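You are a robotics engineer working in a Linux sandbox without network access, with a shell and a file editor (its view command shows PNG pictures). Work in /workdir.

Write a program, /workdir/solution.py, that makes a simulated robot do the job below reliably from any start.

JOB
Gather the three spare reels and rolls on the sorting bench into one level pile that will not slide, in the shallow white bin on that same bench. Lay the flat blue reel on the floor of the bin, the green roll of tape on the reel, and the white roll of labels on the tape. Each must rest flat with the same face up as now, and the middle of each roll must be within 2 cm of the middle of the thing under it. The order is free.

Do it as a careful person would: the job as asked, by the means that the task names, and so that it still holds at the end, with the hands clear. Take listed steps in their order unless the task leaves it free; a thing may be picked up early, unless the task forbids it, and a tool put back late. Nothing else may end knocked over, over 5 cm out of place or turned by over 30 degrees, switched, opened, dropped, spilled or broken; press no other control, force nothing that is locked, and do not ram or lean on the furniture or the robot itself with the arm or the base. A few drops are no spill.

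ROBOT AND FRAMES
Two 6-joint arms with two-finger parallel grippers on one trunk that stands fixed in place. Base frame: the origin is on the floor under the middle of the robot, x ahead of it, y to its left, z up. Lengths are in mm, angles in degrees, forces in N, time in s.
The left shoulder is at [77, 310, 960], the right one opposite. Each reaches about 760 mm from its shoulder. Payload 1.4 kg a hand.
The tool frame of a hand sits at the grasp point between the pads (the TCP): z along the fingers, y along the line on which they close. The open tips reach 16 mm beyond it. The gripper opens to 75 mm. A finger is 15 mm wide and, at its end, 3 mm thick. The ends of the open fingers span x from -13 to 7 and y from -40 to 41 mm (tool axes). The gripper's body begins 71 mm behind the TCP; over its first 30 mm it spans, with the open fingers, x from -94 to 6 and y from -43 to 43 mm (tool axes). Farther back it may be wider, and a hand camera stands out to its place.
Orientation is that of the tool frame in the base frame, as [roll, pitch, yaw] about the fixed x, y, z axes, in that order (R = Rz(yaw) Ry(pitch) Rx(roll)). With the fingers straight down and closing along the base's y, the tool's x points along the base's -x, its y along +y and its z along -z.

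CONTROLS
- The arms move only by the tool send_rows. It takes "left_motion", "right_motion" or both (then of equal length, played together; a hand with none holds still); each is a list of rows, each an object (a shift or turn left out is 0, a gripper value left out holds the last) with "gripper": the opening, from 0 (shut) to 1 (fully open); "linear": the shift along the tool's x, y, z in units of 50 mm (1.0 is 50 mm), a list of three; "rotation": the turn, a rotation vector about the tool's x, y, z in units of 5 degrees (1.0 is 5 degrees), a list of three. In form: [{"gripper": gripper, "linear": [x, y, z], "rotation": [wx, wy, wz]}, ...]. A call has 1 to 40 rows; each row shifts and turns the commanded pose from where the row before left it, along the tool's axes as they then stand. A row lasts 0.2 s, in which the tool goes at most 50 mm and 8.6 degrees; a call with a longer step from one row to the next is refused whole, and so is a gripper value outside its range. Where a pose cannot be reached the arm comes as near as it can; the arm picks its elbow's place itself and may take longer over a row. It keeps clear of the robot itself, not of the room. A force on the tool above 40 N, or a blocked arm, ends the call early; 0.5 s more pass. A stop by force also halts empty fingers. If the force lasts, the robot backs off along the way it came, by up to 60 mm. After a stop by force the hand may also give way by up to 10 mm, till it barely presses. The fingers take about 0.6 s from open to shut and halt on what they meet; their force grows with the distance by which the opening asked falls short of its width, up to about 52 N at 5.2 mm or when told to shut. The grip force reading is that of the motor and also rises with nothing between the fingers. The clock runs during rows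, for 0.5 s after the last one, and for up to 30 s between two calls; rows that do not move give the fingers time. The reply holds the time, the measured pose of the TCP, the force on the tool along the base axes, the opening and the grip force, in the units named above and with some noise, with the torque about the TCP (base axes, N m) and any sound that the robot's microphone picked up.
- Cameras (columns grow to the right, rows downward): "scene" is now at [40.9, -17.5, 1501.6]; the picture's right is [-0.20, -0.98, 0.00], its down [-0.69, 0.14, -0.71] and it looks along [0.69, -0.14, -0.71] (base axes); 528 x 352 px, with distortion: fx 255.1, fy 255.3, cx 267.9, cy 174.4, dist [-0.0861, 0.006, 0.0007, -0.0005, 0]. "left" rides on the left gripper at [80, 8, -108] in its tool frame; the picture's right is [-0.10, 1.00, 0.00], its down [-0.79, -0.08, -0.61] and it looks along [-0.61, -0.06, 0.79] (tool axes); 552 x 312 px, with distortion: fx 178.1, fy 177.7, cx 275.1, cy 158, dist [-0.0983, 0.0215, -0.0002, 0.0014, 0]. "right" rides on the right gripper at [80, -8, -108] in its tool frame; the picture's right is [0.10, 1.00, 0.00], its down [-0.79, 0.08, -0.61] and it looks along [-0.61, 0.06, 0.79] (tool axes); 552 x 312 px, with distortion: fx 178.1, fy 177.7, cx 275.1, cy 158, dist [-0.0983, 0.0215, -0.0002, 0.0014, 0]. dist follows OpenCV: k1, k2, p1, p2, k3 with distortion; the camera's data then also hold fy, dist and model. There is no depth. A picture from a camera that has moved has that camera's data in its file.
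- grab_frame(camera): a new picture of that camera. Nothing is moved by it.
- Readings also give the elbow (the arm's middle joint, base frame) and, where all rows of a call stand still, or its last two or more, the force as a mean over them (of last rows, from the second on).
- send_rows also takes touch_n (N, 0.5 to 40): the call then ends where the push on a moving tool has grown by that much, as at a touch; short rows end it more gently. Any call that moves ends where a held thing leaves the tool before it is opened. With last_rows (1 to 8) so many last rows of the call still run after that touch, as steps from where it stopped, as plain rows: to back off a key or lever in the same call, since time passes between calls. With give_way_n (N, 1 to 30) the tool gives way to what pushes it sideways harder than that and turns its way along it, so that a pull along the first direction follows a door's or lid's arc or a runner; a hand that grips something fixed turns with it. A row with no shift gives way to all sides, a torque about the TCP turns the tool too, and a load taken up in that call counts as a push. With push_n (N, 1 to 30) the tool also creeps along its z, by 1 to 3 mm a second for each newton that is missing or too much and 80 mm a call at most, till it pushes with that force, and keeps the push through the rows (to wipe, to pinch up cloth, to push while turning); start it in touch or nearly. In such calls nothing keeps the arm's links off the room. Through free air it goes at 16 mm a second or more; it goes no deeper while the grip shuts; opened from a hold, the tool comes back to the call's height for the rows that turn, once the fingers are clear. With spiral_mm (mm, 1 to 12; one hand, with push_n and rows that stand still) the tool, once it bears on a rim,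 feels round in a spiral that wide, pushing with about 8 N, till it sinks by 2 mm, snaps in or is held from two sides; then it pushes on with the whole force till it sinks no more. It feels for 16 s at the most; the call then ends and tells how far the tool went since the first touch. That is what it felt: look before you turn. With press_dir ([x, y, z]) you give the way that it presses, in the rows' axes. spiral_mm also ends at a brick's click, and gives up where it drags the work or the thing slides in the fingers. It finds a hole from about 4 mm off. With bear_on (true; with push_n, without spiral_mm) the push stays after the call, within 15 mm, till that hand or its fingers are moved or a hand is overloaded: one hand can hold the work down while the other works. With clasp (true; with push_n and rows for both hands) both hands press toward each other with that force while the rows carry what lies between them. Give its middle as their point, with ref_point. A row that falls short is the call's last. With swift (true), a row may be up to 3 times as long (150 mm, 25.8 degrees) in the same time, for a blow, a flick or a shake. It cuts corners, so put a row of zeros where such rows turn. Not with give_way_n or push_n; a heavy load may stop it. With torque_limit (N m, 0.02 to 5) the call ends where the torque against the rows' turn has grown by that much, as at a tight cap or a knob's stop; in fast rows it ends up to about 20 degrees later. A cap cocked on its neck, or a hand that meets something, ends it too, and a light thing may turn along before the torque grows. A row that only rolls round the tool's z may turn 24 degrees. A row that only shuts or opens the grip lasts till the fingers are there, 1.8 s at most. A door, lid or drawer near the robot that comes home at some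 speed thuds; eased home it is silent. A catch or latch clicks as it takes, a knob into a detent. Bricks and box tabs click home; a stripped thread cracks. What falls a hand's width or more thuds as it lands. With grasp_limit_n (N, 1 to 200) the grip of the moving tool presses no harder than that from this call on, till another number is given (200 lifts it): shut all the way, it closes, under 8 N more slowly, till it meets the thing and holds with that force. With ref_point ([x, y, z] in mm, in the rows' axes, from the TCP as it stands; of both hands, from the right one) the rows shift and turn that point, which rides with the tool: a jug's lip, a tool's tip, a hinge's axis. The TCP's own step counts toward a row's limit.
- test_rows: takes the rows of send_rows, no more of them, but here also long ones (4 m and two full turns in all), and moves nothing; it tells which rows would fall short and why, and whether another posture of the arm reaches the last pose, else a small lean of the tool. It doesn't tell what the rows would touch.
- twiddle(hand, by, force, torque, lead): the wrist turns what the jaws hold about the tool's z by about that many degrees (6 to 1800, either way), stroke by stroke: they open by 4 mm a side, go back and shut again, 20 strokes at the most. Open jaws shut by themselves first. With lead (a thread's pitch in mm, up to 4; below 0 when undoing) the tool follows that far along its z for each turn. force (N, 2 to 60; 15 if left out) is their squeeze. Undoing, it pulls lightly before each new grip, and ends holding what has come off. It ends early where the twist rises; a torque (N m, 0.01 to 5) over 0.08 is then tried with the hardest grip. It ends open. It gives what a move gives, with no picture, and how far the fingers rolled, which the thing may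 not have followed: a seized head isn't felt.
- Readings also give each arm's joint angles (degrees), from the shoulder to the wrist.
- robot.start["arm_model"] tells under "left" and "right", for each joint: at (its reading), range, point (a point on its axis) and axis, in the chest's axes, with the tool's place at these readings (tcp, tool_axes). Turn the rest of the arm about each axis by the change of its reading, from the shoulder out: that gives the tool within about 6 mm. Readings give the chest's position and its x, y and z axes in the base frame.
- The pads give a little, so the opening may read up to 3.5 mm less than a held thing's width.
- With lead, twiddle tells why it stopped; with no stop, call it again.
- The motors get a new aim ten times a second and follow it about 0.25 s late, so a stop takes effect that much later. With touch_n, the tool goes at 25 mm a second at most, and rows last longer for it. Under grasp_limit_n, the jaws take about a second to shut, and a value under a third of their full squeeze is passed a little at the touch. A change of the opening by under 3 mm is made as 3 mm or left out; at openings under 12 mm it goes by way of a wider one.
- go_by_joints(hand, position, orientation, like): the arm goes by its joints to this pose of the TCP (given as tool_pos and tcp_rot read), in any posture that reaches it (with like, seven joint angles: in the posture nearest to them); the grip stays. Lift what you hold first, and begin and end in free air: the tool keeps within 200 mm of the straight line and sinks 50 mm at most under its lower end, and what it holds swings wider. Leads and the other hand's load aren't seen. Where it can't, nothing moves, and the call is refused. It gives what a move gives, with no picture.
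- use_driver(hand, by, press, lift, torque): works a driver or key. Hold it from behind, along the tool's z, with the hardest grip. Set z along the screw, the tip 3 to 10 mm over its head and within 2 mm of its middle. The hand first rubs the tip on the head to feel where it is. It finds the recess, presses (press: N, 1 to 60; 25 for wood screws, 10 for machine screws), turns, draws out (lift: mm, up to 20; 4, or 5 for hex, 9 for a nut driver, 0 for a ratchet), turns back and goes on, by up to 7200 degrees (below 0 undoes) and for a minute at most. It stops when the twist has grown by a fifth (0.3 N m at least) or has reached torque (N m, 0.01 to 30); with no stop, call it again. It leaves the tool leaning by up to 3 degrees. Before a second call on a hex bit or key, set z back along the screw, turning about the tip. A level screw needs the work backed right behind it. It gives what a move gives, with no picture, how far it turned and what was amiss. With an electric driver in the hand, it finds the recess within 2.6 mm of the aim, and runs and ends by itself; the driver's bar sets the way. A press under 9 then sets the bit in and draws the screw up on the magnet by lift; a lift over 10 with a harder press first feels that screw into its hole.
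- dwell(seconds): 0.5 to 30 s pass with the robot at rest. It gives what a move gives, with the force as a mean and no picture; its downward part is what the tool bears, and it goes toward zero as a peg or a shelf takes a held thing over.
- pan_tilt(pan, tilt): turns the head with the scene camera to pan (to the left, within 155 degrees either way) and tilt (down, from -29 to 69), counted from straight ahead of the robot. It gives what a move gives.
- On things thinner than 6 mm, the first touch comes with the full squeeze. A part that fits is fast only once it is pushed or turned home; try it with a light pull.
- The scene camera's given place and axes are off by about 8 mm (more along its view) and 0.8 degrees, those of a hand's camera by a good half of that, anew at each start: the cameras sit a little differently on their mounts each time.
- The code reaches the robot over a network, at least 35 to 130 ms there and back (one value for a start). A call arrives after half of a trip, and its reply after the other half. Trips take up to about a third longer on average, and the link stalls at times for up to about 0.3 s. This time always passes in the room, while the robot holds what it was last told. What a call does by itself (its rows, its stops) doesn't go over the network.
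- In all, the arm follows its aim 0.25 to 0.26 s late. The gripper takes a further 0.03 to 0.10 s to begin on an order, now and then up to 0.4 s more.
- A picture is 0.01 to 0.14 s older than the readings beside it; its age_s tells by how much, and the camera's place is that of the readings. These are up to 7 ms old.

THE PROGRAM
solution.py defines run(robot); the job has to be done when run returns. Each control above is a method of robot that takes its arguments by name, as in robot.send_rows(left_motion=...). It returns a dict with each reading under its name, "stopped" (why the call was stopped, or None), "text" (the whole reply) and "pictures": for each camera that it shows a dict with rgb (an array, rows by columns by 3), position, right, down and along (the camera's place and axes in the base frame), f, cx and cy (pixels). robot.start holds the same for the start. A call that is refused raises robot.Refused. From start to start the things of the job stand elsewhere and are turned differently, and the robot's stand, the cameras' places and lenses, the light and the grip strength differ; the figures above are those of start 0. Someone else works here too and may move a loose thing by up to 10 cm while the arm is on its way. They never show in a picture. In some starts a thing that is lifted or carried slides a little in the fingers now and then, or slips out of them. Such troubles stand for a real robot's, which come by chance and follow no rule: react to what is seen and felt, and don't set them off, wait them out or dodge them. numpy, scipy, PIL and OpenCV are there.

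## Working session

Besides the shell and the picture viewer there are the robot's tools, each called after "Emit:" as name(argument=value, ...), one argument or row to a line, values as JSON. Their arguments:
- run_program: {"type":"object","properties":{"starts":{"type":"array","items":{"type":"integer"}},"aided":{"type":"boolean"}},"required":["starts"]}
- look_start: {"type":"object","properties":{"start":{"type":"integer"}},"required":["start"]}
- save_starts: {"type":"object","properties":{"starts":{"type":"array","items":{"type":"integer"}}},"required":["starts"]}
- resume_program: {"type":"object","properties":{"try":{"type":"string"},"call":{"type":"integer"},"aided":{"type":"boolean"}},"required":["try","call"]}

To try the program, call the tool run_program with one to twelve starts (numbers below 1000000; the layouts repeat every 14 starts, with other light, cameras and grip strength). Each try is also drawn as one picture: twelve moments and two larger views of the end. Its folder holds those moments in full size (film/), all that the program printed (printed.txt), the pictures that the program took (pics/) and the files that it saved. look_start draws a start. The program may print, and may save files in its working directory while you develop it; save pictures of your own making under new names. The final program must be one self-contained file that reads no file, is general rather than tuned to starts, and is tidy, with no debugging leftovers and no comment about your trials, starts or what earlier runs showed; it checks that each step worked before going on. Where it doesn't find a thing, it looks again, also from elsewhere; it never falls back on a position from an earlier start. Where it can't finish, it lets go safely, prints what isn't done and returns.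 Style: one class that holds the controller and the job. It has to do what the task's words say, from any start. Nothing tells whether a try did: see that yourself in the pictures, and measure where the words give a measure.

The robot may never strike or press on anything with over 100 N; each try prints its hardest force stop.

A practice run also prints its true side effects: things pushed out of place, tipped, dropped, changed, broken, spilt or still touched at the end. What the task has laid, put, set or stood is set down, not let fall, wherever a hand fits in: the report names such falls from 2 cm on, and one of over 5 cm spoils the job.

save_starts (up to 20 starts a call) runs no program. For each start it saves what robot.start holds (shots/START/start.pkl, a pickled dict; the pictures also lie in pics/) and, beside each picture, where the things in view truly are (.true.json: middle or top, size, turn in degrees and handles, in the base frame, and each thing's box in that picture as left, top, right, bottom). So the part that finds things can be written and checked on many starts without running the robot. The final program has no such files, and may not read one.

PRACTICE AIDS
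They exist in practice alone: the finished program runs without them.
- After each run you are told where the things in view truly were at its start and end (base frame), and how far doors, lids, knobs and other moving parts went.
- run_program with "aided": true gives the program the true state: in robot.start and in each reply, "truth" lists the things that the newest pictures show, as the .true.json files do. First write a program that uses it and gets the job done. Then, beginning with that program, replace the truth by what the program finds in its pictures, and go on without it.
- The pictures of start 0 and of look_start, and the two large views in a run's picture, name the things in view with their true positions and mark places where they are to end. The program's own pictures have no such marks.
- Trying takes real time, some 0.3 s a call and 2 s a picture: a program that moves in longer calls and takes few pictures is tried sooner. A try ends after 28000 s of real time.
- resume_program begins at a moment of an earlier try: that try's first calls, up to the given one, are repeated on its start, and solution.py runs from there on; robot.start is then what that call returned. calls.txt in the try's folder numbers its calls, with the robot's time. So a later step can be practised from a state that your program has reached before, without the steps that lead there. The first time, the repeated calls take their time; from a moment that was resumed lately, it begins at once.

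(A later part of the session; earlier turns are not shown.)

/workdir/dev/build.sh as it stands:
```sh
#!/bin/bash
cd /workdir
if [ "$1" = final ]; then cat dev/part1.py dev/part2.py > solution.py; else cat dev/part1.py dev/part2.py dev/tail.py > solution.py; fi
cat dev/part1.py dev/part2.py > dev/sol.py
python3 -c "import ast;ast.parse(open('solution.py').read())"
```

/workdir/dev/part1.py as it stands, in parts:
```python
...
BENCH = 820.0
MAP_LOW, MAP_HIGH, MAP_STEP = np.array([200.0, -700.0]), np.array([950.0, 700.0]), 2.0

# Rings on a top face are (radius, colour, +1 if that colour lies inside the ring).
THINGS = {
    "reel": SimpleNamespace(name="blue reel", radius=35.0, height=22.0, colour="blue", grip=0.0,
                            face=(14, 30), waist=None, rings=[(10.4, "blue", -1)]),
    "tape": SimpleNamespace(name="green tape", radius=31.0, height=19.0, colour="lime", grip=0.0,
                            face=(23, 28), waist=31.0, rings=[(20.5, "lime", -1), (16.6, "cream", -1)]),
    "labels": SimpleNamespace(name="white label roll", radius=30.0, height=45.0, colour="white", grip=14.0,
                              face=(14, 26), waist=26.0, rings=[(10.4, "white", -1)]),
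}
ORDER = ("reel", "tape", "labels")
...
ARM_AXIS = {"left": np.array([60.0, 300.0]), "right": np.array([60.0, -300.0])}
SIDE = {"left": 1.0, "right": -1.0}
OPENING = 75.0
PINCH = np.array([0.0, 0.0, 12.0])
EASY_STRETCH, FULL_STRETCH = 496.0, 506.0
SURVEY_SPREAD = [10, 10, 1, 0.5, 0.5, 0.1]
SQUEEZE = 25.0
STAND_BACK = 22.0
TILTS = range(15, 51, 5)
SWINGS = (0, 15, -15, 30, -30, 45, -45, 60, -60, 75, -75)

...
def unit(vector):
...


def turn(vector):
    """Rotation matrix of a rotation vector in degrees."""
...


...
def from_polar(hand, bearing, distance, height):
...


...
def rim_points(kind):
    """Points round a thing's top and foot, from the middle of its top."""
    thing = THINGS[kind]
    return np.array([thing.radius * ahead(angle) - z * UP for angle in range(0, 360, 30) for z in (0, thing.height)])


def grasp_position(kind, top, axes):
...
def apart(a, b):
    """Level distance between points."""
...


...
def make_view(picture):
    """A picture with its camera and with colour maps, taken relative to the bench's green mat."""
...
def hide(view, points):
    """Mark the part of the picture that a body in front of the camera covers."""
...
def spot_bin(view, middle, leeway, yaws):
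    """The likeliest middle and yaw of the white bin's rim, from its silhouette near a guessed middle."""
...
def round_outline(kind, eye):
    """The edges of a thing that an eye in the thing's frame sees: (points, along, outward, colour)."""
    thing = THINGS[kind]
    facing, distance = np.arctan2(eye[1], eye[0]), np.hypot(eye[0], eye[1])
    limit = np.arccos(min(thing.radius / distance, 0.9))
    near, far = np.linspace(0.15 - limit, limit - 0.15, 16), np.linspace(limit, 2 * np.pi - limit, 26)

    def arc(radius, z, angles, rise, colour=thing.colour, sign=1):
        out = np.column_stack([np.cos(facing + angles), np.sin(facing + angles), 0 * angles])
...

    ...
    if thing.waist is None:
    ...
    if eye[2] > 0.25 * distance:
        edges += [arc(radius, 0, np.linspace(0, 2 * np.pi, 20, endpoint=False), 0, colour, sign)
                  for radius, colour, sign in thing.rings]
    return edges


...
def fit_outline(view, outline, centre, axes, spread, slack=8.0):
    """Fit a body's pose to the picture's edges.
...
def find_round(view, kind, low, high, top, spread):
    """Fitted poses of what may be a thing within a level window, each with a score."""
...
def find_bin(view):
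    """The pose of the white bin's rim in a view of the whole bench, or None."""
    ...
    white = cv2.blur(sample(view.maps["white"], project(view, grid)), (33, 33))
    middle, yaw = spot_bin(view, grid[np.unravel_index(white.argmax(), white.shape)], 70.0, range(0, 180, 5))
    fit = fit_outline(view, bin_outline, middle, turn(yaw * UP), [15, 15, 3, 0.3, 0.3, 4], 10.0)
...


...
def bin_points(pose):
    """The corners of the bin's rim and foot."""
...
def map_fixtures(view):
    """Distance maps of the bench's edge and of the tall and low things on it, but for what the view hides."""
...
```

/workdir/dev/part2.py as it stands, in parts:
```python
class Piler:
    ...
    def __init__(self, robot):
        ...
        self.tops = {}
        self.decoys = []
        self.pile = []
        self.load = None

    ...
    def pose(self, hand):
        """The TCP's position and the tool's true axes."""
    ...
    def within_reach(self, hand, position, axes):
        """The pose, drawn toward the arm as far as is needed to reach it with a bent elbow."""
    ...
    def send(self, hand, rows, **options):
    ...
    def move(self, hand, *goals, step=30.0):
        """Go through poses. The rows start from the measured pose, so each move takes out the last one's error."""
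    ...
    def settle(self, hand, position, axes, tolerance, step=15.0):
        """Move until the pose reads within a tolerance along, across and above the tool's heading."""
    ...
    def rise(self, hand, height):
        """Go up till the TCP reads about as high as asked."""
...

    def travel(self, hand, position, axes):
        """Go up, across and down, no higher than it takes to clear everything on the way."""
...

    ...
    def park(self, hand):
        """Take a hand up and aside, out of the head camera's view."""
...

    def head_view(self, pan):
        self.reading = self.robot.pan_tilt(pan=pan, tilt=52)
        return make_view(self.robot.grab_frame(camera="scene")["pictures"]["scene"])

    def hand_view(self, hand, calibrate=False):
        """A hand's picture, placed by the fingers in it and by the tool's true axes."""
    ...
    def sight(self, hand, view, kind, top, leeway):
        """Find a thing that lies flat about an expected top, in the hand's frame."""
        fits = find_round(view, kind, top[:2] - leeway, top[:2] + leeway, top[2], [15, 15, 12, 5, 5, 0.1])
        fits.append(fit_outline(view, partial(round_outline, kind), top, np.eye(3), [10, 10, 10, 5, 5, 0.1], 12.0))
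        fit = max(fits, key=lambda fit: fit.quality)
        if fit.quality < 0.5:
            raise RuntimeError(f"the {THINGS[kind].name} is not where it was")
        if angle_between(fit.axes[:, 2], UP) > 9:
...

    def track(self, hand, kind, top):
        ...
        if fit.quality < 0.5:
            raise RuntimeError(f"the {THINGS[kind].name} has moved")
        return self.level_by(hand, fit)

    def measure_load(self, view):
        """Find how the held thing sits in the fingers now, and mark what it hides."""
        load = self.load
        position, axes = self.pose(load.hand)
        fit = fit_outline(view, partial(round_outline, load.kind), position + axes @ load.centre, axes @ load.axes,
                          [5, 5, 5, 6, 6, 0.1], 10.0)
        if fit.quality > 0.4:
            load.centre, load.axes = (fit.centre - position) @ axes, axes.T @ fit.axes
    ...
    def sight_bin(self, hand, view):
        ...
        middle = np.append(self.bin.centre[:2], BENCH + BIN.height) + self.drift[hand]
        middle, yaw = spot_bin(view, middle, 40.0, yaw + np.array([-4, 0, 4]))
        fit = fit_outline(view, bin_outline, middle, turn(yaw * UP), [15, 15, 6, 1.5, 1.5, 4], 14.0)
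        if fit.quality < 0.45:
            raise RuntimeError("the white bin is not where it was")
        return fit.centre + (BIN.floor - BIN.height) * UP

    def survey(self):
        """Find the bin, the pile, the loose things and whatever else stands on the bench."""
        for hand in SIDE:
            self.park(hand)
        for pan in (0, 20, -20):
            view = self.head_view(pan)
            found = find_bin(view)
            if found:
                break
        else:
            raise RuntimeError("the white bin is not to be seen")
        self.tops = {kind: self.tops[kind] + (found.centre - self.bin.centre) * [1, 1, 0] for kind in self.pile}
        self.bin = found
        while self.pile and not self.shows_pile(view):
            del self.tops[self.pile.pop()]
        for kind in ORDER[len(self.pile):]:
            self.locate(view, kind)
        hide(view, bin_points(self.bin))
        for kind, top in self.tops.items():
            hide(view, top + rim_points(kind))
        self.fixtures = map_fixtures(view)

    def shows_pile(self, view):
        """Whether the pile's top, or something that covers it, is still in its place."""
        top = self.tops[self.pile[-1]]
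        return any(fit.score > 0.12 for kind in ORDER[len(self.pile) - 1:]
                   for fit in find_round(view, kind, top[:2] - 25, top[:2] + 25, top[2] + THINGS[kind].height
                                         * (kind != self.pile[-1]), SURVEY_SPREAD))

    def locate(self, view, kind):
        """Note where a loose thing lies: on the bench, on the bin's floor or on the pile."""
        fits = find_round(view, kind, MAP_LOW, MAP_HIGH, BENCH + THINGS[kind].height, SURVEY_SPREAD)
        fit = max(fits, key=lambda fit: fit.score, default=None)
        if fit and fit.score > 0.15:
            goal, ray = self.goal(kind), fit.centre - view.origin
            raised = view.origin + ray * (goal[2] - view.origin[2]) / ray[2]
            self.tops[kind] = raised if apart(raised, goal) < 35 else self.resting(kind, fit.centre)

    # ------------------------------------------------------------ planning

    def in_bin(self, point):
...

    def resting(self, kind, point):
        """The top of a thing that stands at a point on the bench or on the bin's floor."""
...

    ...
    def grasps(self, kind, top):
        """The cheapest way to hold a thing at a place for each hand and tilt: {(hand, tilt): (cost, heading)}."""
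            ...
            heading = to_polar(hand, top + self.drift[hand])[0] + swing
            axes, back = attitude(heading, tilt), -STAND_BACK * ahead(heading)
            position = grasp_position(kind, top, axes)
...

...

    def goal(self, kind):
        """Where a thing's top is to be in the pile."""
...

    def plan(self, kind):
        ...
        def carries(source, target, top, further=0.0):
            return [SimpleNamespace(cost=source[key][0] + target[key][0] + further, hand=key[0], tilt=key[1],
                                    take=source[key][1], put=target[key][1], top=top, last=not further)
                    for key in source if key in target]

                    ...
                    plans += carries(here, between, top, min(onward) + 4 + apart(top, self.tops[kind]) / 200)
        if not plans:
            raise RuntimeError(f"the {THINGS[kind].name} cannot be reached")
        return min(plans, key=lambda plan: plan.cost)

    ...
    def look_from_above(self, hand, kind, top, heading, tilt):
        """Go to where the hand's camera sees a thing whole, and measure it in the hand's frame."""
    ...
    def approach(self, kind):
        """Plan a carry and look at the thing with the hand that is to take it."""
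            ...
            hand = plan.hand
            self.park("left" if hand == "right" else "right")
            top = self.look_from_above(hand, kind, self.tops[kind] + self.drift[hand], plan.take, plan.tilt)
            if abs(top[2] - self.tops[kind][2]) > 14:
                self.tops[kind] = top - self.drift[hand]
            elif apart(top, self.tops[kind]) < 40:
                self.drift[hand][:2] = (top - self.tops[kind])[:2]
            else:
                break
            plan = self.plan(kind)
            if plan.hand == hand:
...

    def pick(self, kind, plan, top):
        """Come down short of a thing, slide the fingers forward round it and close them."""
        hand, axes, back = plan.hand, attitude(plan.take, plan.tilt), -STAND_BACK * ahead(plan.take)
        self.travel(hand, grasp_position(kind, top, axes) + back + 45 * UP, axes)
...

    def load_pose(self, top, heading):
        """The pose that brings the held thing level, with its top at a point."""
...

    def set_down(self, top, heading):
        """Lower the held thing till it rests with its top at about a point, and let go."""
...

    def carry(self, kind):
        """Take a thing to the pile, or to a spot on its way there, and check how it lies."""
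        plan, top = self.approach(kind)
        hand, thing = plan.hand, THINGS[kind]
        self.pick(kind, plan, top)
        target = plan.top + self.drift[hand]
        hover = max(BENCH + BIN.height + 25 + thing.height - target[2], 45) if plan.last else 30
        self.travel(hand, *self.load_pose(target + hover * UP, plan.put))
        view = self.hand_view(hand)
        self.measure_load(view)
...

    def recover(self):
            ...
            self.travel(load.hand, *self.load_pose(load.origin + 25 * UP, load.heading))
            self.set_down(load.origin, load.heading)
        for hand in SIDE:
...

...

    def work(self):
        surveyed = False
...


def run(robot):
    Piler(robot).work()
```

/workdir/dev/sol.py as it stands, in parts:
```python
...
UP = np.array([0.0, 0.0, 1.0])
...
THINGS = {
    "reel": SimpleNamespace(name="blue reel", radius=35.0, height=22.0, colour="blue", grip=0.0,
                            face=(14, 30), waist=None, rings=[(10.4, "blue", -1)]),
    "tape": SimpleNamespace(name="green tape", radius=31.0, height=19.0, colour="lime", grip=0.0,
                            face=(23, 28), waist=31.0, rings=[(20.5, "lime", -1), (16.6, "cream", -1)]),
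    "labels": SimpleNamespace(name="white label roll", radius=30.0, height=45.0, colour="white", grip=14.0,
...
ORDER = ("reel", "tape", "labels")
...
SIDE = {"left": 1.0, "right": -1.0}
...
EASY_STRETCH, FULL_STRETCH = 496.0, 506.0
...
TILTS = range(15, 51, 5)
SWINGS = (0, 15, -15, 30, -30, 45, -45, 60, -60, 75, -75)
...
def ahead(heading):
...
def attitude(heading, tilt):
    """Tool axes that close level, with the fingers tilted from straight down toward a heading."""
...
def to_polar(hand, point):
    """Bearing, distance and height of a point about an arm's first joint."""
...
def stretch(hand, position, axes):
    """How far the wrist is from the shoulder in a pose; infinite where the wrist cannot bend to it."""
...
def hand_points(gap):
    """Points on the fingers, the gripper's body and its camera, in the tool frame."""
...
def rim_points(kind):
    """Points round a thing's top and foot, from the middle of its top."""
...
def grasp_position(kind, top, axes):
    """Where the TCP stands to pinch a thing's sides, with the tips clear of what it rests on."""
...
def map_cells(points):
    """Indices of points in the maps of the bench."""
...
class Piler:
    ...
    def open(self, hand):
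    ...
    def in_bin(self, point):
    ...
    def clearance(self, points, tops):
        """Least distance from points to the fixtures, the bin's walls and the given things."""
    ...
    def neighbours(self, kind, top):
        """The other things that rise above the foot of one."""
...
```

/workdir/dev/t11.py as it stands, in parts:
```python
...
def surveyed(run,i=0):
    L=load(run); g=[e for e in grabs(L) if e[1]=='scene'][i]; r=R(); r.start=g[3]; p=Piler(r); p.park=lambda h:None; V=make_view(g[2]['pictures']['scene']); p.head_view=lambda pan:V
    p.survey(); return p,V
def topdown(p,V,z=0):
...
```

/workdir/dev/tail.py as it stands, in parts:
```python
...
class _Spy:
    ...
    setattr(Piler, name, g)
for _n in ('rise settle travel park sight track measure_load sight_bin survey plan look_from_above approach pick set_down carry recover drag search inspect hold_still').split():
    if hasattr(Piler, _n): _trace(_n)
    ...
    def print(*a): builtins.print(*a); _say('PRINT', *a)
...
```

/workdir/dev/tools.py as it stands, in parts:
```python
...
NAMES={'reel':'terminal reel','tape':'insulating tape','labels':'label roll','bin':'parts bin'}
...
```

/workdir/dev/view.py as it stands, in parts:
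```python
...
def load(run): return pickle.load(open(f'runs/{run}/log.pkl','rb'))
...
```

View /tmp/h.png

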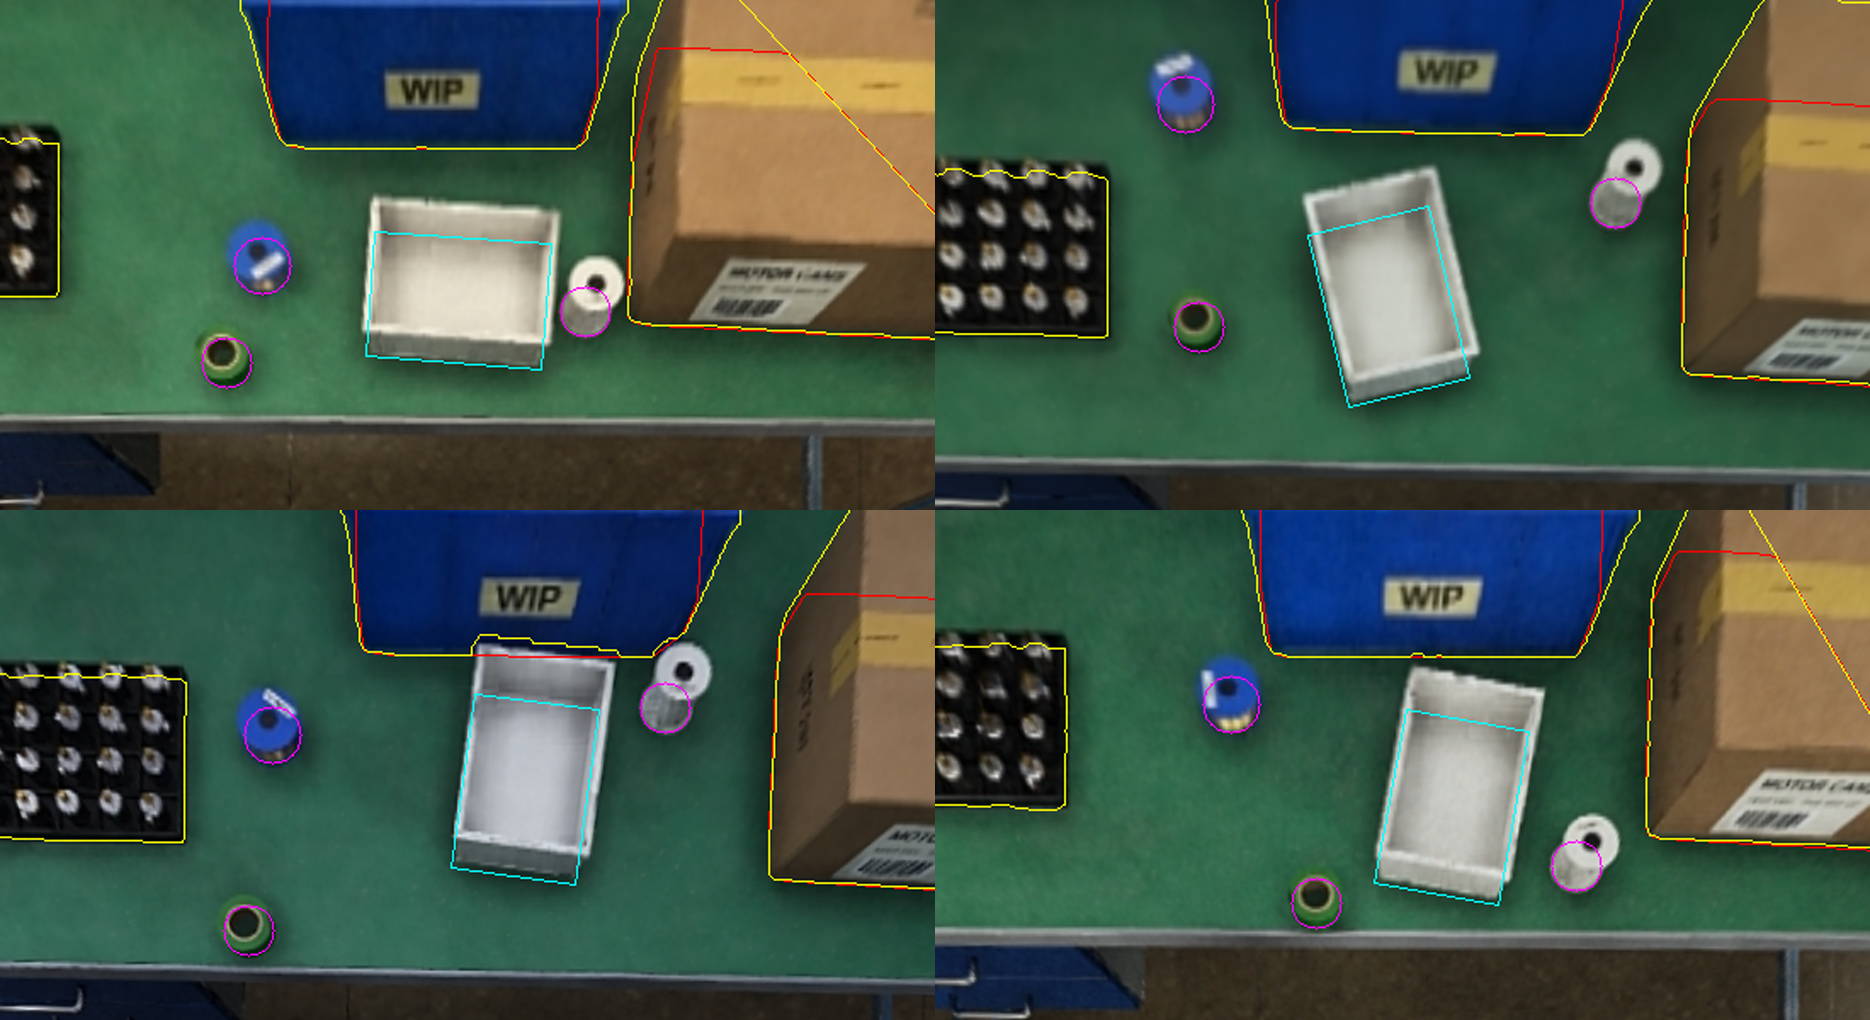

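```bash
cd /workdir && cat > dev/t12.py <<'E'
from t11 import *
import sol
for run in ('007_start6','007_start2'):
  p,V=surveyed(run); kind='labels'; top=p.tops[kind]
  for gap,grip,sb in ((75,14,22),(70,22,22),(70,22,0)):
    THINGS[kind].grip=grip; print(run,'gap',gap,'grip',grip,'sb',sb); body=hand_points(gap); hand='right'
    sw=range(-90,91,15); print('     ',' '.join('%5d'%s for s in sw))
    for tilt in (0,10,20,30,40,50):
        row=[]
        for swing in sw:
            heading=to_polar(hand,top)[0]+swing; axes,back=attitude(heading,tilt),-sb*ahead(heading)
            pos=grasp_position(kind,top,axes); span=stretch(hand,pos,axes)
            row.append('%4.0f%s'%(p.clearance(np.vstack([pos+s+body@axes.T for s in (0,back)]),{}),'*' if span>FULL_STRETCH else ' '))
        print('%5d'%tilt,' '.join(row))
E
python3 dev/t12.py; python3 - <<'E'
import json,glob
for f in glob.glob('/workdir/shots/6/pics/*scene*.true.json'):
    for t in json.load(open(f)):
        if 'motor' not in t['name']: print(t)
E
```

```text
007_start6 gap 75 grip 14 sb 22
        -90   -75   -60   -45   -30   -15     0    15    30    45    60    75    90
    0    0     0     0     0     0     0     0     0     0     0     0     0     0 
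   10    0     0     0     0     0     0     0     0     0     0     0     0     0 
   20    0     0     0     0     0     0     0     0     0     0     0     0     0 
   30    0     0     0     0     0     0     0     0     0     0     0     0     0 
   40    0     0     0     0     0     0     0     0     0     0     0     0     0 
   50    0*    0     0     0     0     0     0     0     0     0     0     0     0*
007_start6 gap 70 grip 22 sb 22
        -90   -75   -60   -45   -30   -15     0    15    30    45    60    75    90
    0    0     0     0     0     0     0     0*    0     0     0     6     8     8 
   10    0     0     0     0     0     0     0     0     0     0     0     0     0 
   20    3     0     0     0     0     0     0     0     0     0     0     0     0 
   30    1     0     0     0     0     0     0     0     0     0     0     0     0 
   40    0     0     0     0     0     0     0     0     0     0     0     0     0 
   50    0*    0     0     0     0     2     0     0     0     0     0     0     0*
007_start6 gap 70 grip 22 sb 0
        -90   -75   -60   -45   -30   -15     0    15    30    45    60    75    90
    0    0     0     0     0     0     0     0*    0     2     6     8     8     8 
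   10    0     0     0     0     0     0     0     0     0     2     0     0     0 
   20    8     8     2     0     0     0     0     0     0     0     0     0     0 
   30   15     7     2     1     0     0     0     0     0     0     0     0     0 
   40    9     5     0     0     0     0     0     0     0     0     0     0     0 
   50    0*    2     0     0     0     2     0     0     0     0     0     0     0*
007_start2 gap 75 grip 14 sb 22
        -90   -75   -60   -45   -30   -15     0    15    30    45    60    75    90
    0    0*    2*    0*    0*    0*    0*    0*    0*    0*    0*    0*    0*    0*
   10    0*    2*    0*    0*    0*    0*    0*    0*    0*    0*    0*    0*    0*
   20    0*    0*    0*    0*    0*    0*    0*    6*    2*    0*    0*    0*    0*
   30    0*    2*    0*    4*   10    14    22    27    12     0*    0*    0*    0*
   40    0*    0*    6*    4     4    22    33    37     8     0     0*    0*    0*
   50    0*    4*    8     0     0    17    32    39     6     0     0     0*    0*
007_start2 gap 70 grip 22 sb 22
        -90   -75   -60   -45   -30   -15     0    15    30    45    60    75    90
    0    0*    3*    2*    0*    0*    0*    0*    0*    0*    0*    0*    0*    0*
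   10    0*    4*    0*    0*    0*    0*    0*    0*    0*    0*    0*    0*    0*
   20    0*    2*    2*    0*    2*    8*    8*   10*    8*    0*    0*    0*    0*
   30    0*    4*    0*    6*   16    20    26    31    12     0*    0*    0*    0*
   40    0*    2*    8*   12    12    27    37    40     8     0     0*    0*    0*
   50    0*    8*   13     0     0    24    37    41     6     0     0     0*    0*
007_start2 gap 70 grip 22 sb 0
        -90   -75   -60   -45   -30   -15     0    15    30    45    60    75    90
    0    4*    4*    2*    0*    0*    0*    0*    0*    0*    0*    0*    0*    0*
   10    0*    6*    0*    0*    0*    0*    0*    0*    0*    0*    0*    0*    0*
   20    0*    2*    2*    0*    2*    8*    8*   10*    8*    6*    0*    0*    0*
   30    2*    6*    0*    6*   16    20    26    31    24     0*    0*    0*    0*
   40    0*    2*    8*   12    16    29    37    40    20     0     0*    0*    0*
   50    0*    8*   13     0     1    26    37    41    18     0     0     0*    0*Traceback (most recent call last):
  File "<stdin>", line 4, in <module>
TypeError: string indices must be integers, not 'str'
```

```bash
cd /workdir && python3 - <<'E'
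import json,glob
f=glob.glob('/workdir/shots/6/**/*scene*.true.json',recursive=True)[0]
d=json.load(open(f)); print(d.keys() if isinstance(d,dict) else 'list')
for t in d.get('things',[]):
    if 'motor' not in t['name']: print(t)
import pickle
s=pickle.load(open('/workdir/shots/6/start.pkl','rb'))
for j in s['arm_model']['right']['joints'] if 'joints' in s['arm_model']['right'] else s['arm_model']['right']: print(j)
E
ls runs/*/ -d; grep -l . runs/00[2-4]*/printed.txt | head
```

```text
dict_keys(['time_s', 'things'])
{'name': 'terminal reel', 'centre': [554.0, 192.0, 831.0], 'size': [70.0, 68.0, 22.0], 'yaw': -55.0, 'tilt': 0, 'foot_top_z': [820.0, 842.0], 'box': [222, 212, 243, 232]}
{'name': 'parts bin', 'centre': [512.0, -42.0, 845.0], 'size': [200.0, 140.0, 50.0], 'yaw': 86.0, 'tilt': 0, 'foot_top_z': [820.0, 870.0], 'box': [264, 209, 307, 259]}
{'name': 'insulating tape', 'centre': [439.0, 234.0, 829.0], 'size': [62.0, 62.0, 19.0], 'yaw': 50.0, 'tilt': 0, 'foot_top_z': [820.0, 839.0], 'box': [201, 239, 222, 260]}
{'name': 'label roll', 'centre': [501.0, -193.0, 842.0], 'size': [60.0, 58.0, 45.0], 'yaw': -85.0, 'tilt': 0, 'foot_top_z': [820.0, 865.0], 'box': [342, 231, 360, 256]}
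at
range
point
axis
slides
tcp
tool_axes
runs/002_start1/
runs/003_start1/
runs/004_start0/
runs/004_start10/
runs/004_start3/
runs/004_start5/
runs/005_start3/
runs/005_start5/
runs/006_start0/
runs/006_start10/
runs/006_start3/
runs/006_start5/
runs/007_start1/
runs/007_start2/
runs/007_start4/
runs/007_start6/
runs/007_start7/
runs/003_start1/printed.txt
runs/004_start0/printed.txt
runs/004_start10/printed.txt
runs/004_start3/printed.txt
runs/004_start5/printed.txt
```

```bash
cd /workdir && python3 - <<'E'
import pickle,numpy as np,glob,os
s=pickle.load(open('/workdir/shots/6/start.pkl','rb'))
print(s['arm_model']['right']['range'])
import sys; sys.path.insert(0,'dev')
from tools import *
for d in sorted(glob.glob('runs/*/log.pkl')):
    try: L=pickle.load(open(d,'rb'))
    except Exception as e: print(d,e); continue
    prev={}
    for e in L:
        if not isinstance(e,tuple) or e[0]!='grab': continue
        tr=e[4] if isinstance(e[4],dict) else {}
        for k,n in NAMES.items():
            t=tr.get(n)
            if not t: continue
            c=np.array(t['centre'])
            held=min(e[3]['left_finger_gap'],e[3]['right_finger_gap'])<72
            if k in prev and np.linalg.norm(c-prev[k][0])>25 and abs(c[2]-prev[k][0][2])<2 and not held and not prev[k][1]: print(d,k,prev[k][0],'->',c, e[5] if len(e)>5 else '')
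            prev[k]=(c,held)
E
cat runs/002_start1/printed.txt | head -5; grep -n "not where" -B12 runs/006_start0/trace.txt | cut -c1-170
```

```text
[[-148.0, 173.0], [-88.0, 118.0], [0.0, 0.0], [2.0, 175.0], [-88.0, 88.0], [2.0, 178.0], [-118.0, 118.0]]
36-        fit reel q0.93 [587.  224.3 832.8] moved [ 0.  0. -0.] n [ 4.  -0.2] doubt [0.6 0.2 0.8 0.8]
37-        => [594.3 224.  834. ]
38-      => [594.3 224.  834. ]
39-    plan reel
40-      => {cost=38.4 hand=left tilt=30 take=36.9 put=-21.5 top=[480. 160. 842.] last=False}
41-    => ({cost=38.4 hand=left tilt=30 take=36.9 put=-21.5 top=[480. 160. 842.] last=False}, [594.3 224.  834. ])
42-  pick reel {cost=38.4 hand=left tilt=30 take=36.9 put=-21.5 top=[480. 160. 842.] last=False} [594.3 224.  834. ]
43-    travel left [571.9 207.2 878.9] R(h37 t30.0 r0.0)
44-      rise left 937.8
45-      #7 t19.6 l 8 rows -> [573.2 209.5 878.3] F [-5.6  2.2 -0.8] gap 75.0 0.1 
46-    #8 PIC 3 left reel[540. 202. 831.] t0 tape[411. -25. 829.] t0 labels[ 601. -285.  842.] t0 bin[ 630. -104.  845.] t0
47-    sight left view reel [594.3 224.  834. ] 25.0
48:      !! RuntimeError('the blue reel is not where it was')
49:    !! RuntimeError('the blue reel is not where it was')
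50:  !! RuntimeError('the blue reel is not where it was')
51:PRINT Looking again: the blue reel is not where it was.Traceback (most recent call last):
  File "<stdin>", line 12, in <module>
IndexError: tuple index out of range
cat: runs/002_start1/printed.txt: No such file or directory
```

```bash
cd /workdir && cat > dev/t13.py <<'E'
from t11 import *
import sol
runs=['006_start0','007_start1','007_start2','006_start3','007_start4','006_start5','007_start6','007_start7','006_start10']
rng=np.random.default_rng(0)
def best_room(p,kind,top,swings,sb,tilts=TILTS):
    body=hand_points(75); others=p.neighbours(kind,top); best=-1
    for hand,tilt,swing in product(SIDE,tilts,swings):
        heading=to_polar(hand,top)[0]+swing; axes,back=attitude(heading,tilt),-sb*ahead(heading)
        pos=grasp_position(kind,top,axes)
        if max(stretch(hand,pos+s,axes) for s in (0,back*.5+20*UP))>FULL_STRETCH: continue
        best=max(best,p.clearance(np.vstack([pos+s+body@axes.T for s in (0,back)]),others))
        if best>15: break
    return best
S=[]
for run in runs:
    p,V=surveyed(run)
    for kind in ORDER:
        t0=p.tops[kind]; n=0
        while n<14:
            top=t0+rng.uniform(50,100)*ahead(rng.uniform(0,360))*(n>0)
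            if p.in_bin(top) or p.fixtures.edge[map_cells(top)]<40 or p.clearance(top+rim_points(kind),p.neighbours(kind,top))<10: continue
            THINGS['labels'].grip=14; a=best_room(p,kind,top,SWINGS,22)
            THINGS['labels'].grip=21; b=best_room(p,kind,top,SWINGS+(90,-90,105,-105),8,range(5,51,5)) if a<12 else a
            S.append((a,b)); 
            if a<10: print(run,kind,'base' if n==0 else '    ',top[:2],'%.0f %.0f'%(a,b))
            n+=1
S=np.array(S); print(len(S),[( (S[:,i]<0).mean().round(3),((S[:,i]>=0)&(S[:,i]<5)).mean().round(3),((S[:,i]>=5)&(S[:,i]<10)).mean().round(3)) for i in (0,1)])
E
time python3 dev/t13.py
```

```text
Still running in the background as job /tmp/bash_jobs.1000/29831af7f69a (pid 2637).
```

```bash
kill -- -$(cat /tmp/bash_jobs.1000/29831af7f69a/pid); cd /workdir && sed -i 's/            if p.in_bin(top) or p.fixtures.edge\[map_cells(top)\]<40 or p.clearance(top+rim_points(kind),p.neighbours(kind,top))<10: continue/            if n and (p.in_bin(top) or p.fixtures.edge[map_cells(top)]<40 or p.clearance(top+rim_points(kind),p.neighbours(kind,top))<10): continue/' dev/t13.py && time timeout 400 python3 -u dev/t13.py
```

```text
006_start0 reel      [695.2 265.1] 6 6
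007_start1 reel base [746.7 203.1] -1 -1
007_start1 reel      [830.8 240.6] -1 -1
007_start1 reel      [750. 266.] -1 -1
007_start1 reel      [761.  296.4] -1 -1
007_start1 reel      [733.3 257.7] 2 8
007_start1 reel      [803.1 276.3] -1 -1
007_start1 reel      [806.1 165.4] -1 -1
007_start1 labels      [ 688.8 -339.2] 3 2
006_start5 reel      [560.1 -14.8] 1 7
007_start6 labels base [ 502.  -189.6] 0 9
007_start6 labels      [ 594.3 -188.5] 5 14
007_start7 labels      [ 546.1 -232.1] 10 10
006_start10 labels      [ 572.6 -267.4] 10 10
378 [(np.float64(0.016), np.float64(0.013), np.float64(0.008)), (np.float64(0.016), np.float64(0.003), np.float64(0.013))]
real	0m10.471s
user	0m9.582s
sys	0m0.702s
```

```bash
cd /workdir && cp dev/part1.py dev/part1_v1.py && cp dev/part2.py dev/part2_v1.py && python3 - <<'E'
p='dev/part1.py'; s=open(p).read()
def rep(a,b):
    global s
    assert s.count(a)==1,(s.count(a),a)
    s=s.replace(a,b)
rep('''# Rings on a top face are (radius, colour, +1 if that colour lies inside the ring).
THINGS = {
    "reel": SimpleNamespace(name="blue reel", radius=35.0, height=22.0, colour="blue", grip=0.0,
                            face=(14, 30), waist=None, rings=[(10.4, "blue", -1)]),
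    "tape": SimpleNamespace(name="green tape", radius=31.0, height=19.0, colour="lime", grip=0.0,
                            face=(23, 28), waist=31.0, rings=[(20.5, "lime", -1), (16.6, "cream", -1)]),
    "labels": SimpleNamespace(name="white label roll", radius=30.0, height=45.0, colour="white", grip=14.0,
                              face=(14, 26), waist=26.0, rings=[(10.4, "white", -1)]),
}''','''# grip: how far below the top the fingertips reach; run_up: how far short of the thing the fingers come down;
# face: the radii between which the top has the thing's colour; rings: the inner edges of coloured rings on it.
THINGS = {
    "reel": SimpleNamespace(name="blue reel", radius=35.0, height=22.0, grip=17.5, run_up=22.0, colour="blue",
                            face=(14, 30), waist=None, rings=[(10.4, "blue")]),
    "tape": SimpleNamespace(name="green tape", radius=31.0, height=19.0, grip=14.5, run_up=8.0, colour="lime",
                            face=(23, 28), waist=31.0, rings=[(20.5, "lime"), (16.6, "cream")]),
    "labels": SimpleNamespace(name="white label roll", radius=30.0, height=45.0, grip=21.0, run_up=8.0, colour="white",
                              face=(14, 26), waist=26.0, rings=[(10.4, "white")]),
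}''')
rep('''0, colour, sign)
                  for radius, colour, sign in thing.rings]''','''0, colour, -1)
                  for radius, colour in thing.rings]''')
rep('STAND_BACK = 22.0\n','')
rep('SWINGS = (0, 15, -15, 30, -30, 45, -45, 60, -60, 75, -75)','SWINGS = sorted(range(-105, 106, 15), key=abs)')
rep('''    thing = THINGS[kind]
    tips_below_pinch = -(axes @ [7.0, 0.0, 4.0])[2]
    return top + (4.5 + thing.grip + tips_below_pinch - thing.height) * UP - axes @ PINCH
''','''    tips_below_pinch = (axes @ (PINCH - TIP))[2]
    return top + (tips_below_pinch - THINGS[kind].grip) * UP - axes @ PINCH


def touch_position(kind, top, axes):
    """Where the TCP stands to press the shut fingertips on a thing's top, as near as it can be without tipping it."""
    thing = THINGS[kind]
    return top - (thing.radius - 0.65 * thing.height) * unit(axes[:, 2] * [1, 1, 0]) - axes @ TIP
''')
rep('PINCH = np.array([0.0, 0.0, 12.0])','PINCH, TIP = np.array([0.0, 0.0, 12.0]), np.array([7.0, 0.0, 16.0])')
rep('white.shape)], 70.0, range(0, 180, 5))','white.shape)], 130.0, range(0, 180, 5))')
rep('SURVEY_SPREAD = [10, 10, 1, 0.5, 0.5, 0.1]','HEAD_SPREAD, HAND_SPREAD = [10, 10, 1, 0.5, 0.5, 0.1], [15, 15, 12, 5, 5, 0.1]')
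open(p,'w').write(s)

p='dev/part2.py'; s=open(p).read()
rep('        self.decoys = []\n','')
rep("top[2], [15, 15, 12, 5, 5, 0.1])","top[2], HAND_SPREAD)")
rep('''        if fit.quality < 0.5:
            raise RuntimeError(f"the {THINGS[kind].name} is not where it was")''','''        if fit.quality < 0.42:
            raise RuntimeError(f"the {THINGS[kind].name} is not where it was")''')
rep('''        if fit.quality < 0.5:
            raise RuntimeError(f"the {THINGS[kind].name} has moved")''','''        if fit.quality < 0.3:
            raise RuntimeError(f"the {THINGS[kind].name} has moved")''')
rep('''        middle, yaw = spot_bin(view, middle, 40.0, yaw + np.array([-4, 0, 4]))
        fit = fit_outline(view, bin_outline, middle, turn(yaw * UP), [15, 15, 6, 1.5, 1.5, 4], 14.0)
        if fit.quality < 0.45:
''','''        guesses = [(middle, yaw), spot_bin(view, middle, 40.0, yaw + np.array([-4, 0, 4]))]
        fits = [fit_outline(view, bin_outline, point, turn(angle * UP), [15, 15, 6, 1.5, 1.5, 4], 14.0)
                for point, angle in guesses]
        fit = max(fits, key=lambda fit: fit.quality - apart(fit.centre, middle) / 200)
        if fit.quality < 0.45:
''')
a=s.index('    def survey(self):'); b=s.index('    # ------------------------------------------------------------ planning')
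s=s[:a]+'''    def survey(self):
        """Find the bin, the pile, the loose things and whatever else stands on the bench."""
        for pan, tilt in ((0, 52), (20, 48), (-20, 56)):
            self.reading = self.robot.pan_tilt(pan=pan, tilt=tilt)
            view = make_view(self.robot.grab_frame(camera="scene")["pictures"]["scene"])
            found = find_bin(view)
            if found:
                self.take_stock(view, found)
                if len(self.tops) == len(ORDER):
                    return
        if self.bin is None:
            raise RuntimeError("the white bin is not to be seen")

    def take_stock(self, view, found):
        """Note all that a view of the head shows, in which the bin was found."""
        self.tops = {kind: self.tops[kind] + (found.centre - self.bin.centre) * [1, 1, 0] for kind in self.pile}
        self.bin = found
        while self.pile and not self.shows_pile(view):
            del self.tops[self.pile.pop()]
        for kind in ORDER[len(self.pile):]:
            self.locate(view, kind, HEAD_SPREAD)
        hide(view, bin_points(self.bin))
        for kind, top in self.tops.items():
            hide(view, top + rim_points(kind))
        self.fixtures = map_fixtures(view)

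    def shows_pile(self, view):
        """Whether the pile's top, or something that covers it, is still in its place."""
        top = self.tops[self.pile[-1]]
        return any(fit.score > 0.12 for kind in ORDER[len(self.pile) - 1:]
                   for fit in find_round(view, kind, top[:2] - 25, top[:2] + 25, top[2] + THINGS[kind].height
                                         * (kind != self.pile[-1]), HEAD_SPREAD))

    def locate(self, view, kind, spread):
        """Note where a loose thing lies: on the bench, on the bin's floor or on the pile."""
        fits = find_round(view, kind, MAP_LOW, MAP_HIGH, BENCH + THINGS[kind].height, spread)
        fit = max(fits, key=lambda fit: fit.score, default=None)
        if fit and fit.score > 0.3:
            goal, ray = self.goal(kind), fit.centre - view.origin
            raised = view.origin + ray * (goal[2] - view.origin[2]) / ray[2]
            self.tops[kind] = raised if apart(raised, goal) < 35 else self.resting(kind, fit.centre)

    def search(self, kind):
        """Look with the hands' cameras for a thing that the head does not see."""
        for hand, inward in product(SIDE, (0, 25, 50)):
            bearing = -SIDE[hand] * inward
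            self.park(OTHER[hand])
            self.travel(hand, from_polar(hand, bearing, 430.0, 1010.0), attitude(bearing, 15))
            self.locate(self.hand_view(hand, calibrate=True), kind, HAND_SPREAD)
            if kind in self.tops:
                return
        raise RuntimeError(f"the {THINGS[kind].name} is not to be seen")

'''+s[b:]
rep('''    def head_view(self, pan):
        self.reading = self.robot.pan_tilt(pan=pan, tilt=52)
        return make_view(self.robot.grab_frame(camera="scene")["pictures"]["scene"])

''','')
rep("axes, back = attitude(heading, tilt), -STAND_BACK * ahead(heading)","axes, back = attitude(heading, tilt), -THINGS[kind].run_up * ahead(heading)")
rep("attitude(plan.take, plan.tilt), -STAND_BACK * ahead(plan.take)","attitude(plan.take, plan.tilt), -THINGS[kind].run_up * ahead(plan.take)")
rep('''take=source[key][1], put=target[key][1], top=top, last=not further)''','''take=source[key][1], put=target[key][1], top=top, last=not further, drag=False)''')
rep('''        if not plans:
            raise RuntimeError(f"the {THINGS[kind].name} cannot be reached")
''','''        plans = plans or self.drags(kind)
        if not plans:
            raise RuntimeError(f"the {THINGS[kind].name} cannot be reached")
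''')
rep('''    def goal(self, kind):''','''    def drags(self, kind):
        """Ways to draw a thing over the bench with a fingertip, toward the hand, to where it can be grasped."""
        top, plans = self.tops[kind], []
        others = self.neighbours(kind, top)
        for hand, swing, length in product(SIDE, SWINGS[:7], (70, 110)):
            heading = to_polar(hand, top + self.drift[hand])[0] + swing
            track = np.linspace(0, -length, 6)[:, None, None] * ahead(heading)
            end = top + track[-1, 0]
            if self.fixtures.edge[map_cells(end)] < 50 or self.clearance(np.vstack(top + track + rim_points(kind)), others) < 5:
                continue
            for tilt in range(25, 56, 5):
                axes = attitude(heading, tilt)
                position = touch_position(kind, top, axes)
                span = stretch(hand, position + self.drift[hand], axes @ self.sag[hand].T)
                room = self.clearance(np.vstack(position + track + hand_points(0.0) @ axes.T), others)
                if span < FULL_STRETCH and room > 5:
                    cost = (tilt / 25) ** 2 + (swing / 30) ** 2 + (max(22 - room, 0) / 4) ** 2 + (max(span - 480, 0) / 7) ** 2
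                    plans.append(SimpleNamespace(cost=cost, hand=hand, tilt=tilt, take=heading, top=end, drag=True))
        onward = {tuple(plan.top): None for plan in plans}
        for end in onward:
            onward[end] = min((cost for cost, _ in self.grasps(kind, np.array(end)).values()), default=100.0)
        for plan in plans:
            plan.cost += onward[tuple(plan.top)]
        return plans

    def goal(self, kind):''')
rep('''            self.park("left" if hand == "right" else "right")
''','''            self.park(OTHER[hand])
''')
rep('''            if abs(top[2] - self.tops[kind][2]) > 14:
                self.tops[kind] = top - self.drift[hand]
            elif apart(top, self.tops[kind]) < 40:
                self.drift[hand][:2] = (top - self.tops[kind])[:2]
            else:
                break
''','''            if abs(top[2] - self.tops[kind][2]) > 14:
                self.tops[kind] = top - self.drift[hand]
            elif apart(top, self.tops[kind]) > 30:
                self.tops[kind][:2] = (top - self.drift[hand])[:2]
            else:
                self.drift[hand][:2] = (top - self.tops[kind])[:2]
''')
rep('''        raise RuntimeError(f"the {THINGS[kind].name} has moved")

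    def pick(self, kind, plan, top):
        """Come down short of a thing, slide the fingers forward round it and close them."""
        hand, axes, back = plan.hand, attitude(plan.take, plan.tilt), -THINGS[kind].run_up * ahead(plan.take)
        self.travel(hand, grasp_position(kind, top, axes) + back + 45 * UP, axes)
        expected, top = top, self.sight(hand, self.hand_view(hand), kind, top, 25.0)
        if apart(top, expected) > 15:
            raise RuntimeError(f"the {THINGS[kind].name} has moved")
''','''        raise RuntimeError(f"neither hand gets at the {THINGS[kind].name}")

    def hover(self, hand, kind, top, position, axes):
        """Go close above a thing, make sure that it is still there, and measure it again."""
        self.travel(hand, position, axes)
        found = self.sight(hand, self.hand_view(hand), kind, top, 25.0)
        if apart(found, top) > 15:
            raise RuntimeError(f"the {THINGS[kind].name} has moved")
        return found

    def drag(self, kind, plan, top):
        """Press the shut fingertips on a thing and draw it toward the arm."""
        hand, axes = plan.hand, attitude(plan.take, plan.tilt)
        top = self.hover(hand, kind, top, touch_position(kind, top, axes) + 40 * UP, axes)
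        self.send(hand, [{"gripper": 0.0}, {}], grasp_limit_n=SQUEEZE)
        if abs(self.lower(hand, touch_position(kind, top, axes), axes, 16.0)) > 14:
            raise RuntimeError(f"the fingers missed the {THINGS[kind].name}")
        position, axes = self.pose(hand)
        self.move(hand, (position + plan.top - self.tops[kind], axes), step=8.0)
        self.rise(hand, position[2] + 40)
        self.open(hand)
        top = self.look_from_above(hand, kind, plan.top + self.drift[hand], plan.take, plan.tilt)
        self.tops[kind] = self.resting(kind, top - self.drift[hand])

    def pick(self, kind, plan, top):
        """Come down short of a thing, slide the fingers forward round it and close them."""
        hand, axes, back = plan.hand, attitude(plan.take, plan.tilt), -THINGS[kind].run_up * ahead(plan.take)
        top = self.hover(hand, kind, top, grasp_position(kind, top, axes) + back + 45 * UP, axes)
''')
a=s.index('    def set_down(self'); b=s.index('    def carry(self')
s=s[:a]+'''    def set_down(self, top, heading, anyhow=False):
        """Lower the held thing till it rests with its top at about a point, and let go."""
        hand = self.load.hand
        position, axes = self.load_pose(top, heading)
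        self.move(hand, self.within_reach(hand, np.append(position[:2], self.pose(hand)[0][2]), axes))
        if abs(self.lower(hand, position, axes, 3.0)) > 14 and not anyhow:
            raise RuntimeError(f"the {THINGS[self.load.kind].name} did not come to rest at the right height")
        self.open(hand)
        self.rise(hand, self.pose(hand)[0][2] + 35)

'''+s[b:]
rep('''    def travel(self, hand''','''    def lower(self, hand, position, axes, enough):
        """Sink toward a pose till the hand is held up, with the command deep enough below it. Returns how high it rests."""
        self.settle(hand, position + 16 * UP, axes, (3.5, 3.5, 7))
        height, press, sinking = self.pose(hand)[0][2] - position[2], 0.0, False
        while height > -30 and press < (enough if sinking and height < 10 else max(enough, 14)):
            self.move(hand, (self.pose(hand)[0] - 5 * UP, self.pose(hand)[1]))
            sunk = position[2] + height - self.pose(hand)[0][2]
            height -= sunk
            press, sinking = (press + 5 - sunk, sinking) if sunk < 1.5 else (0.0, True)
        if press > enough + 4:
            self.move(hand, (self.pose(hand)[0] + (press - enough) * UP, self.pose(hand)[1]))
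        return height

    def travel(self, hand''')
rep('''    def carry(self, kind):
        """Take a thing to the pile, or to a spot on its way there, and check how it lies."""
        plan, top = self.approach(kind)
''','''    def carry(self, kind, plan, top):
        """Take a thing to the pile, or to a spot on its way there, and check how it lies."""
''')
rep('''        self.travel(hand, *self.load_pose(target + hover * UP, plan.put))
''','''        short = 45 * ahead(plan.put) if plan.last and not self.pile else 0
        self.travel(hand, *self.load_pose(target + above * UP - short, plan.put))
''')
rep("hover = max(BENCH","above = max(BENCH")
rep("self.set_down(load.origin, load.heading)","self.set_down(load.origin, load.heading, anyhow=True)")
a=s.index('    def work(self'); b=s.index('def run(robot)')
s=s[:a]+'''    def advance(self, kind):
        """Bring a thing one step nearer to its place in the pile."""
        if kind not in self.tops:
            self.search(kind)
        plan, top = self.approach(kind)
        (self.drag if plan.drag else self.carry)(kind, plan, top)

    def attempt(self, step, *arguments):
        """Whether a step goes through."""
        try:
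            step(*arguments)
        except (RuntimeError, self.robot.Refused) as trouble:
            print(f"Trouble: {trouble}.")
            return False
        return True

    def work(self):
        in_order = False
        for _ in range(MOST_STEPS):
            if not in_order:
                in_order = self.attempt(self.recover) and self.attempt(self.survey)
            elif len(self.pile) < len(ORDER):
                in_order = self.attempt(self.advance, ORDER[len(self.pile)])
        for _ in range(3):
            if self.attempt(self.recover):
                break
        missing = [THINGS[kind].name for kind in ORDER if kind not in self.pile]
        print("Not piled in the white bin: " + ", ".join(missing) + "." if missing else "The pile is in the white bin.")


'''+s[b:]
open(p,'w').write(s)
p='dev/part1.py'; s=open(p).read()
rep('SIDE = {"left": 1.0, "right": -1.0}\n','SIDE = {"left": 1.0, "right": -1.0}\nOTHER = {"left": "right", "right": "left"}\n')
rep('SQUEEZE = 25.0\n','SQUEEZE = 25.0\nMOST_STEPS = 24\n')
open(p,'w').write(s)
p='dev/tail.py'; s=open(p).read()
rep("drag search inspect hold_still","drag search inspect hover lower")
open(p,'w').write(s)
p='dev/t11.py'; s=open(p).read()
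rep("p.head_view=lambda pan:V\n    p.survey()","\n    p.take_stock(V,find_bin(V))")
open(p,'w').write(s)
E
dev/build.sh; cat > dev/t8.py <<'E'
from t11 import *
for run in sys.argv[1:]:
    t=time.time(); p,V=surveyed(run); print(run,'survey %.1f'%(time.time()-t),p.bin.centre)
    for kind in ORDER:
        for _ in range(4):
            t=time.time(); pl=p.plan(kind); print('  ',kind,p.tops[kind],' '.join(f'{k}={np.round(v,1) if not isinstance(v,(str,bool)) else v}' for k,v in vars(pl).items()),'%.1fs'%(time.time()-t))
            p.tops[kind]=pl.top
            if not pl.drag and pl.last: break
        p.pile.append(kind)
E
python3 dev/t8.py 006_start0 007_start1 007_start2 007_start6
```

```text
006_start0 survey 0.8 [636.7 -88.4 876.4]
   reel [604.4 245.6 842. ] cost=37.5 hand=left tilt=25 take=9.3 put=-18.4 top=[480. 160. 842.] last=False drag=False 0.3s
   reel [480. 160. 842.] cost=27.1 hand=right tilt=40 take=47.6 put=5.1 top=[636.7 -88.4 845. ] last=True drag=False 0.3s
   tape [417.  -11.4 839. ] cost=8.3 hand=right tilt=40 take=39.0 put=5.1 top=[636.7 -88.4 864. ] last=True drag=False 0.0s
   labels [ 615.4 -272.8  865. ] cost=8.7 hand=right tilt=40 take=2.8 put=20.1 top=[636.7 -88.4 909. ] last=True drag=False 0.0s
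007_start1 survey 0.8 [508.  -34.9 871.3]Traceback (most recent call last):
  File "/workdir/dev/t8.py", line 6, in <module>
    t=time.time(); pl=p.plan(kind); print('  ',kind,p.tops[kind],' '.join(f'{k}={np.round(v,1) if not isinstance(v,(str,bool)) else v}' for k,v in vars(pl).items()),'%.1fs'%(time.time()-t))
                      ~~~~~~^^^^^^
  File "/workdir/dev/sol.py", line 770, in plan
    here, there = self.grasps(kind, self.tops[kind]), self.grasps(kind, self.goal(kind))
                                    ~~~~~~~~~^^^^^^
KeyError: 'reel'
```

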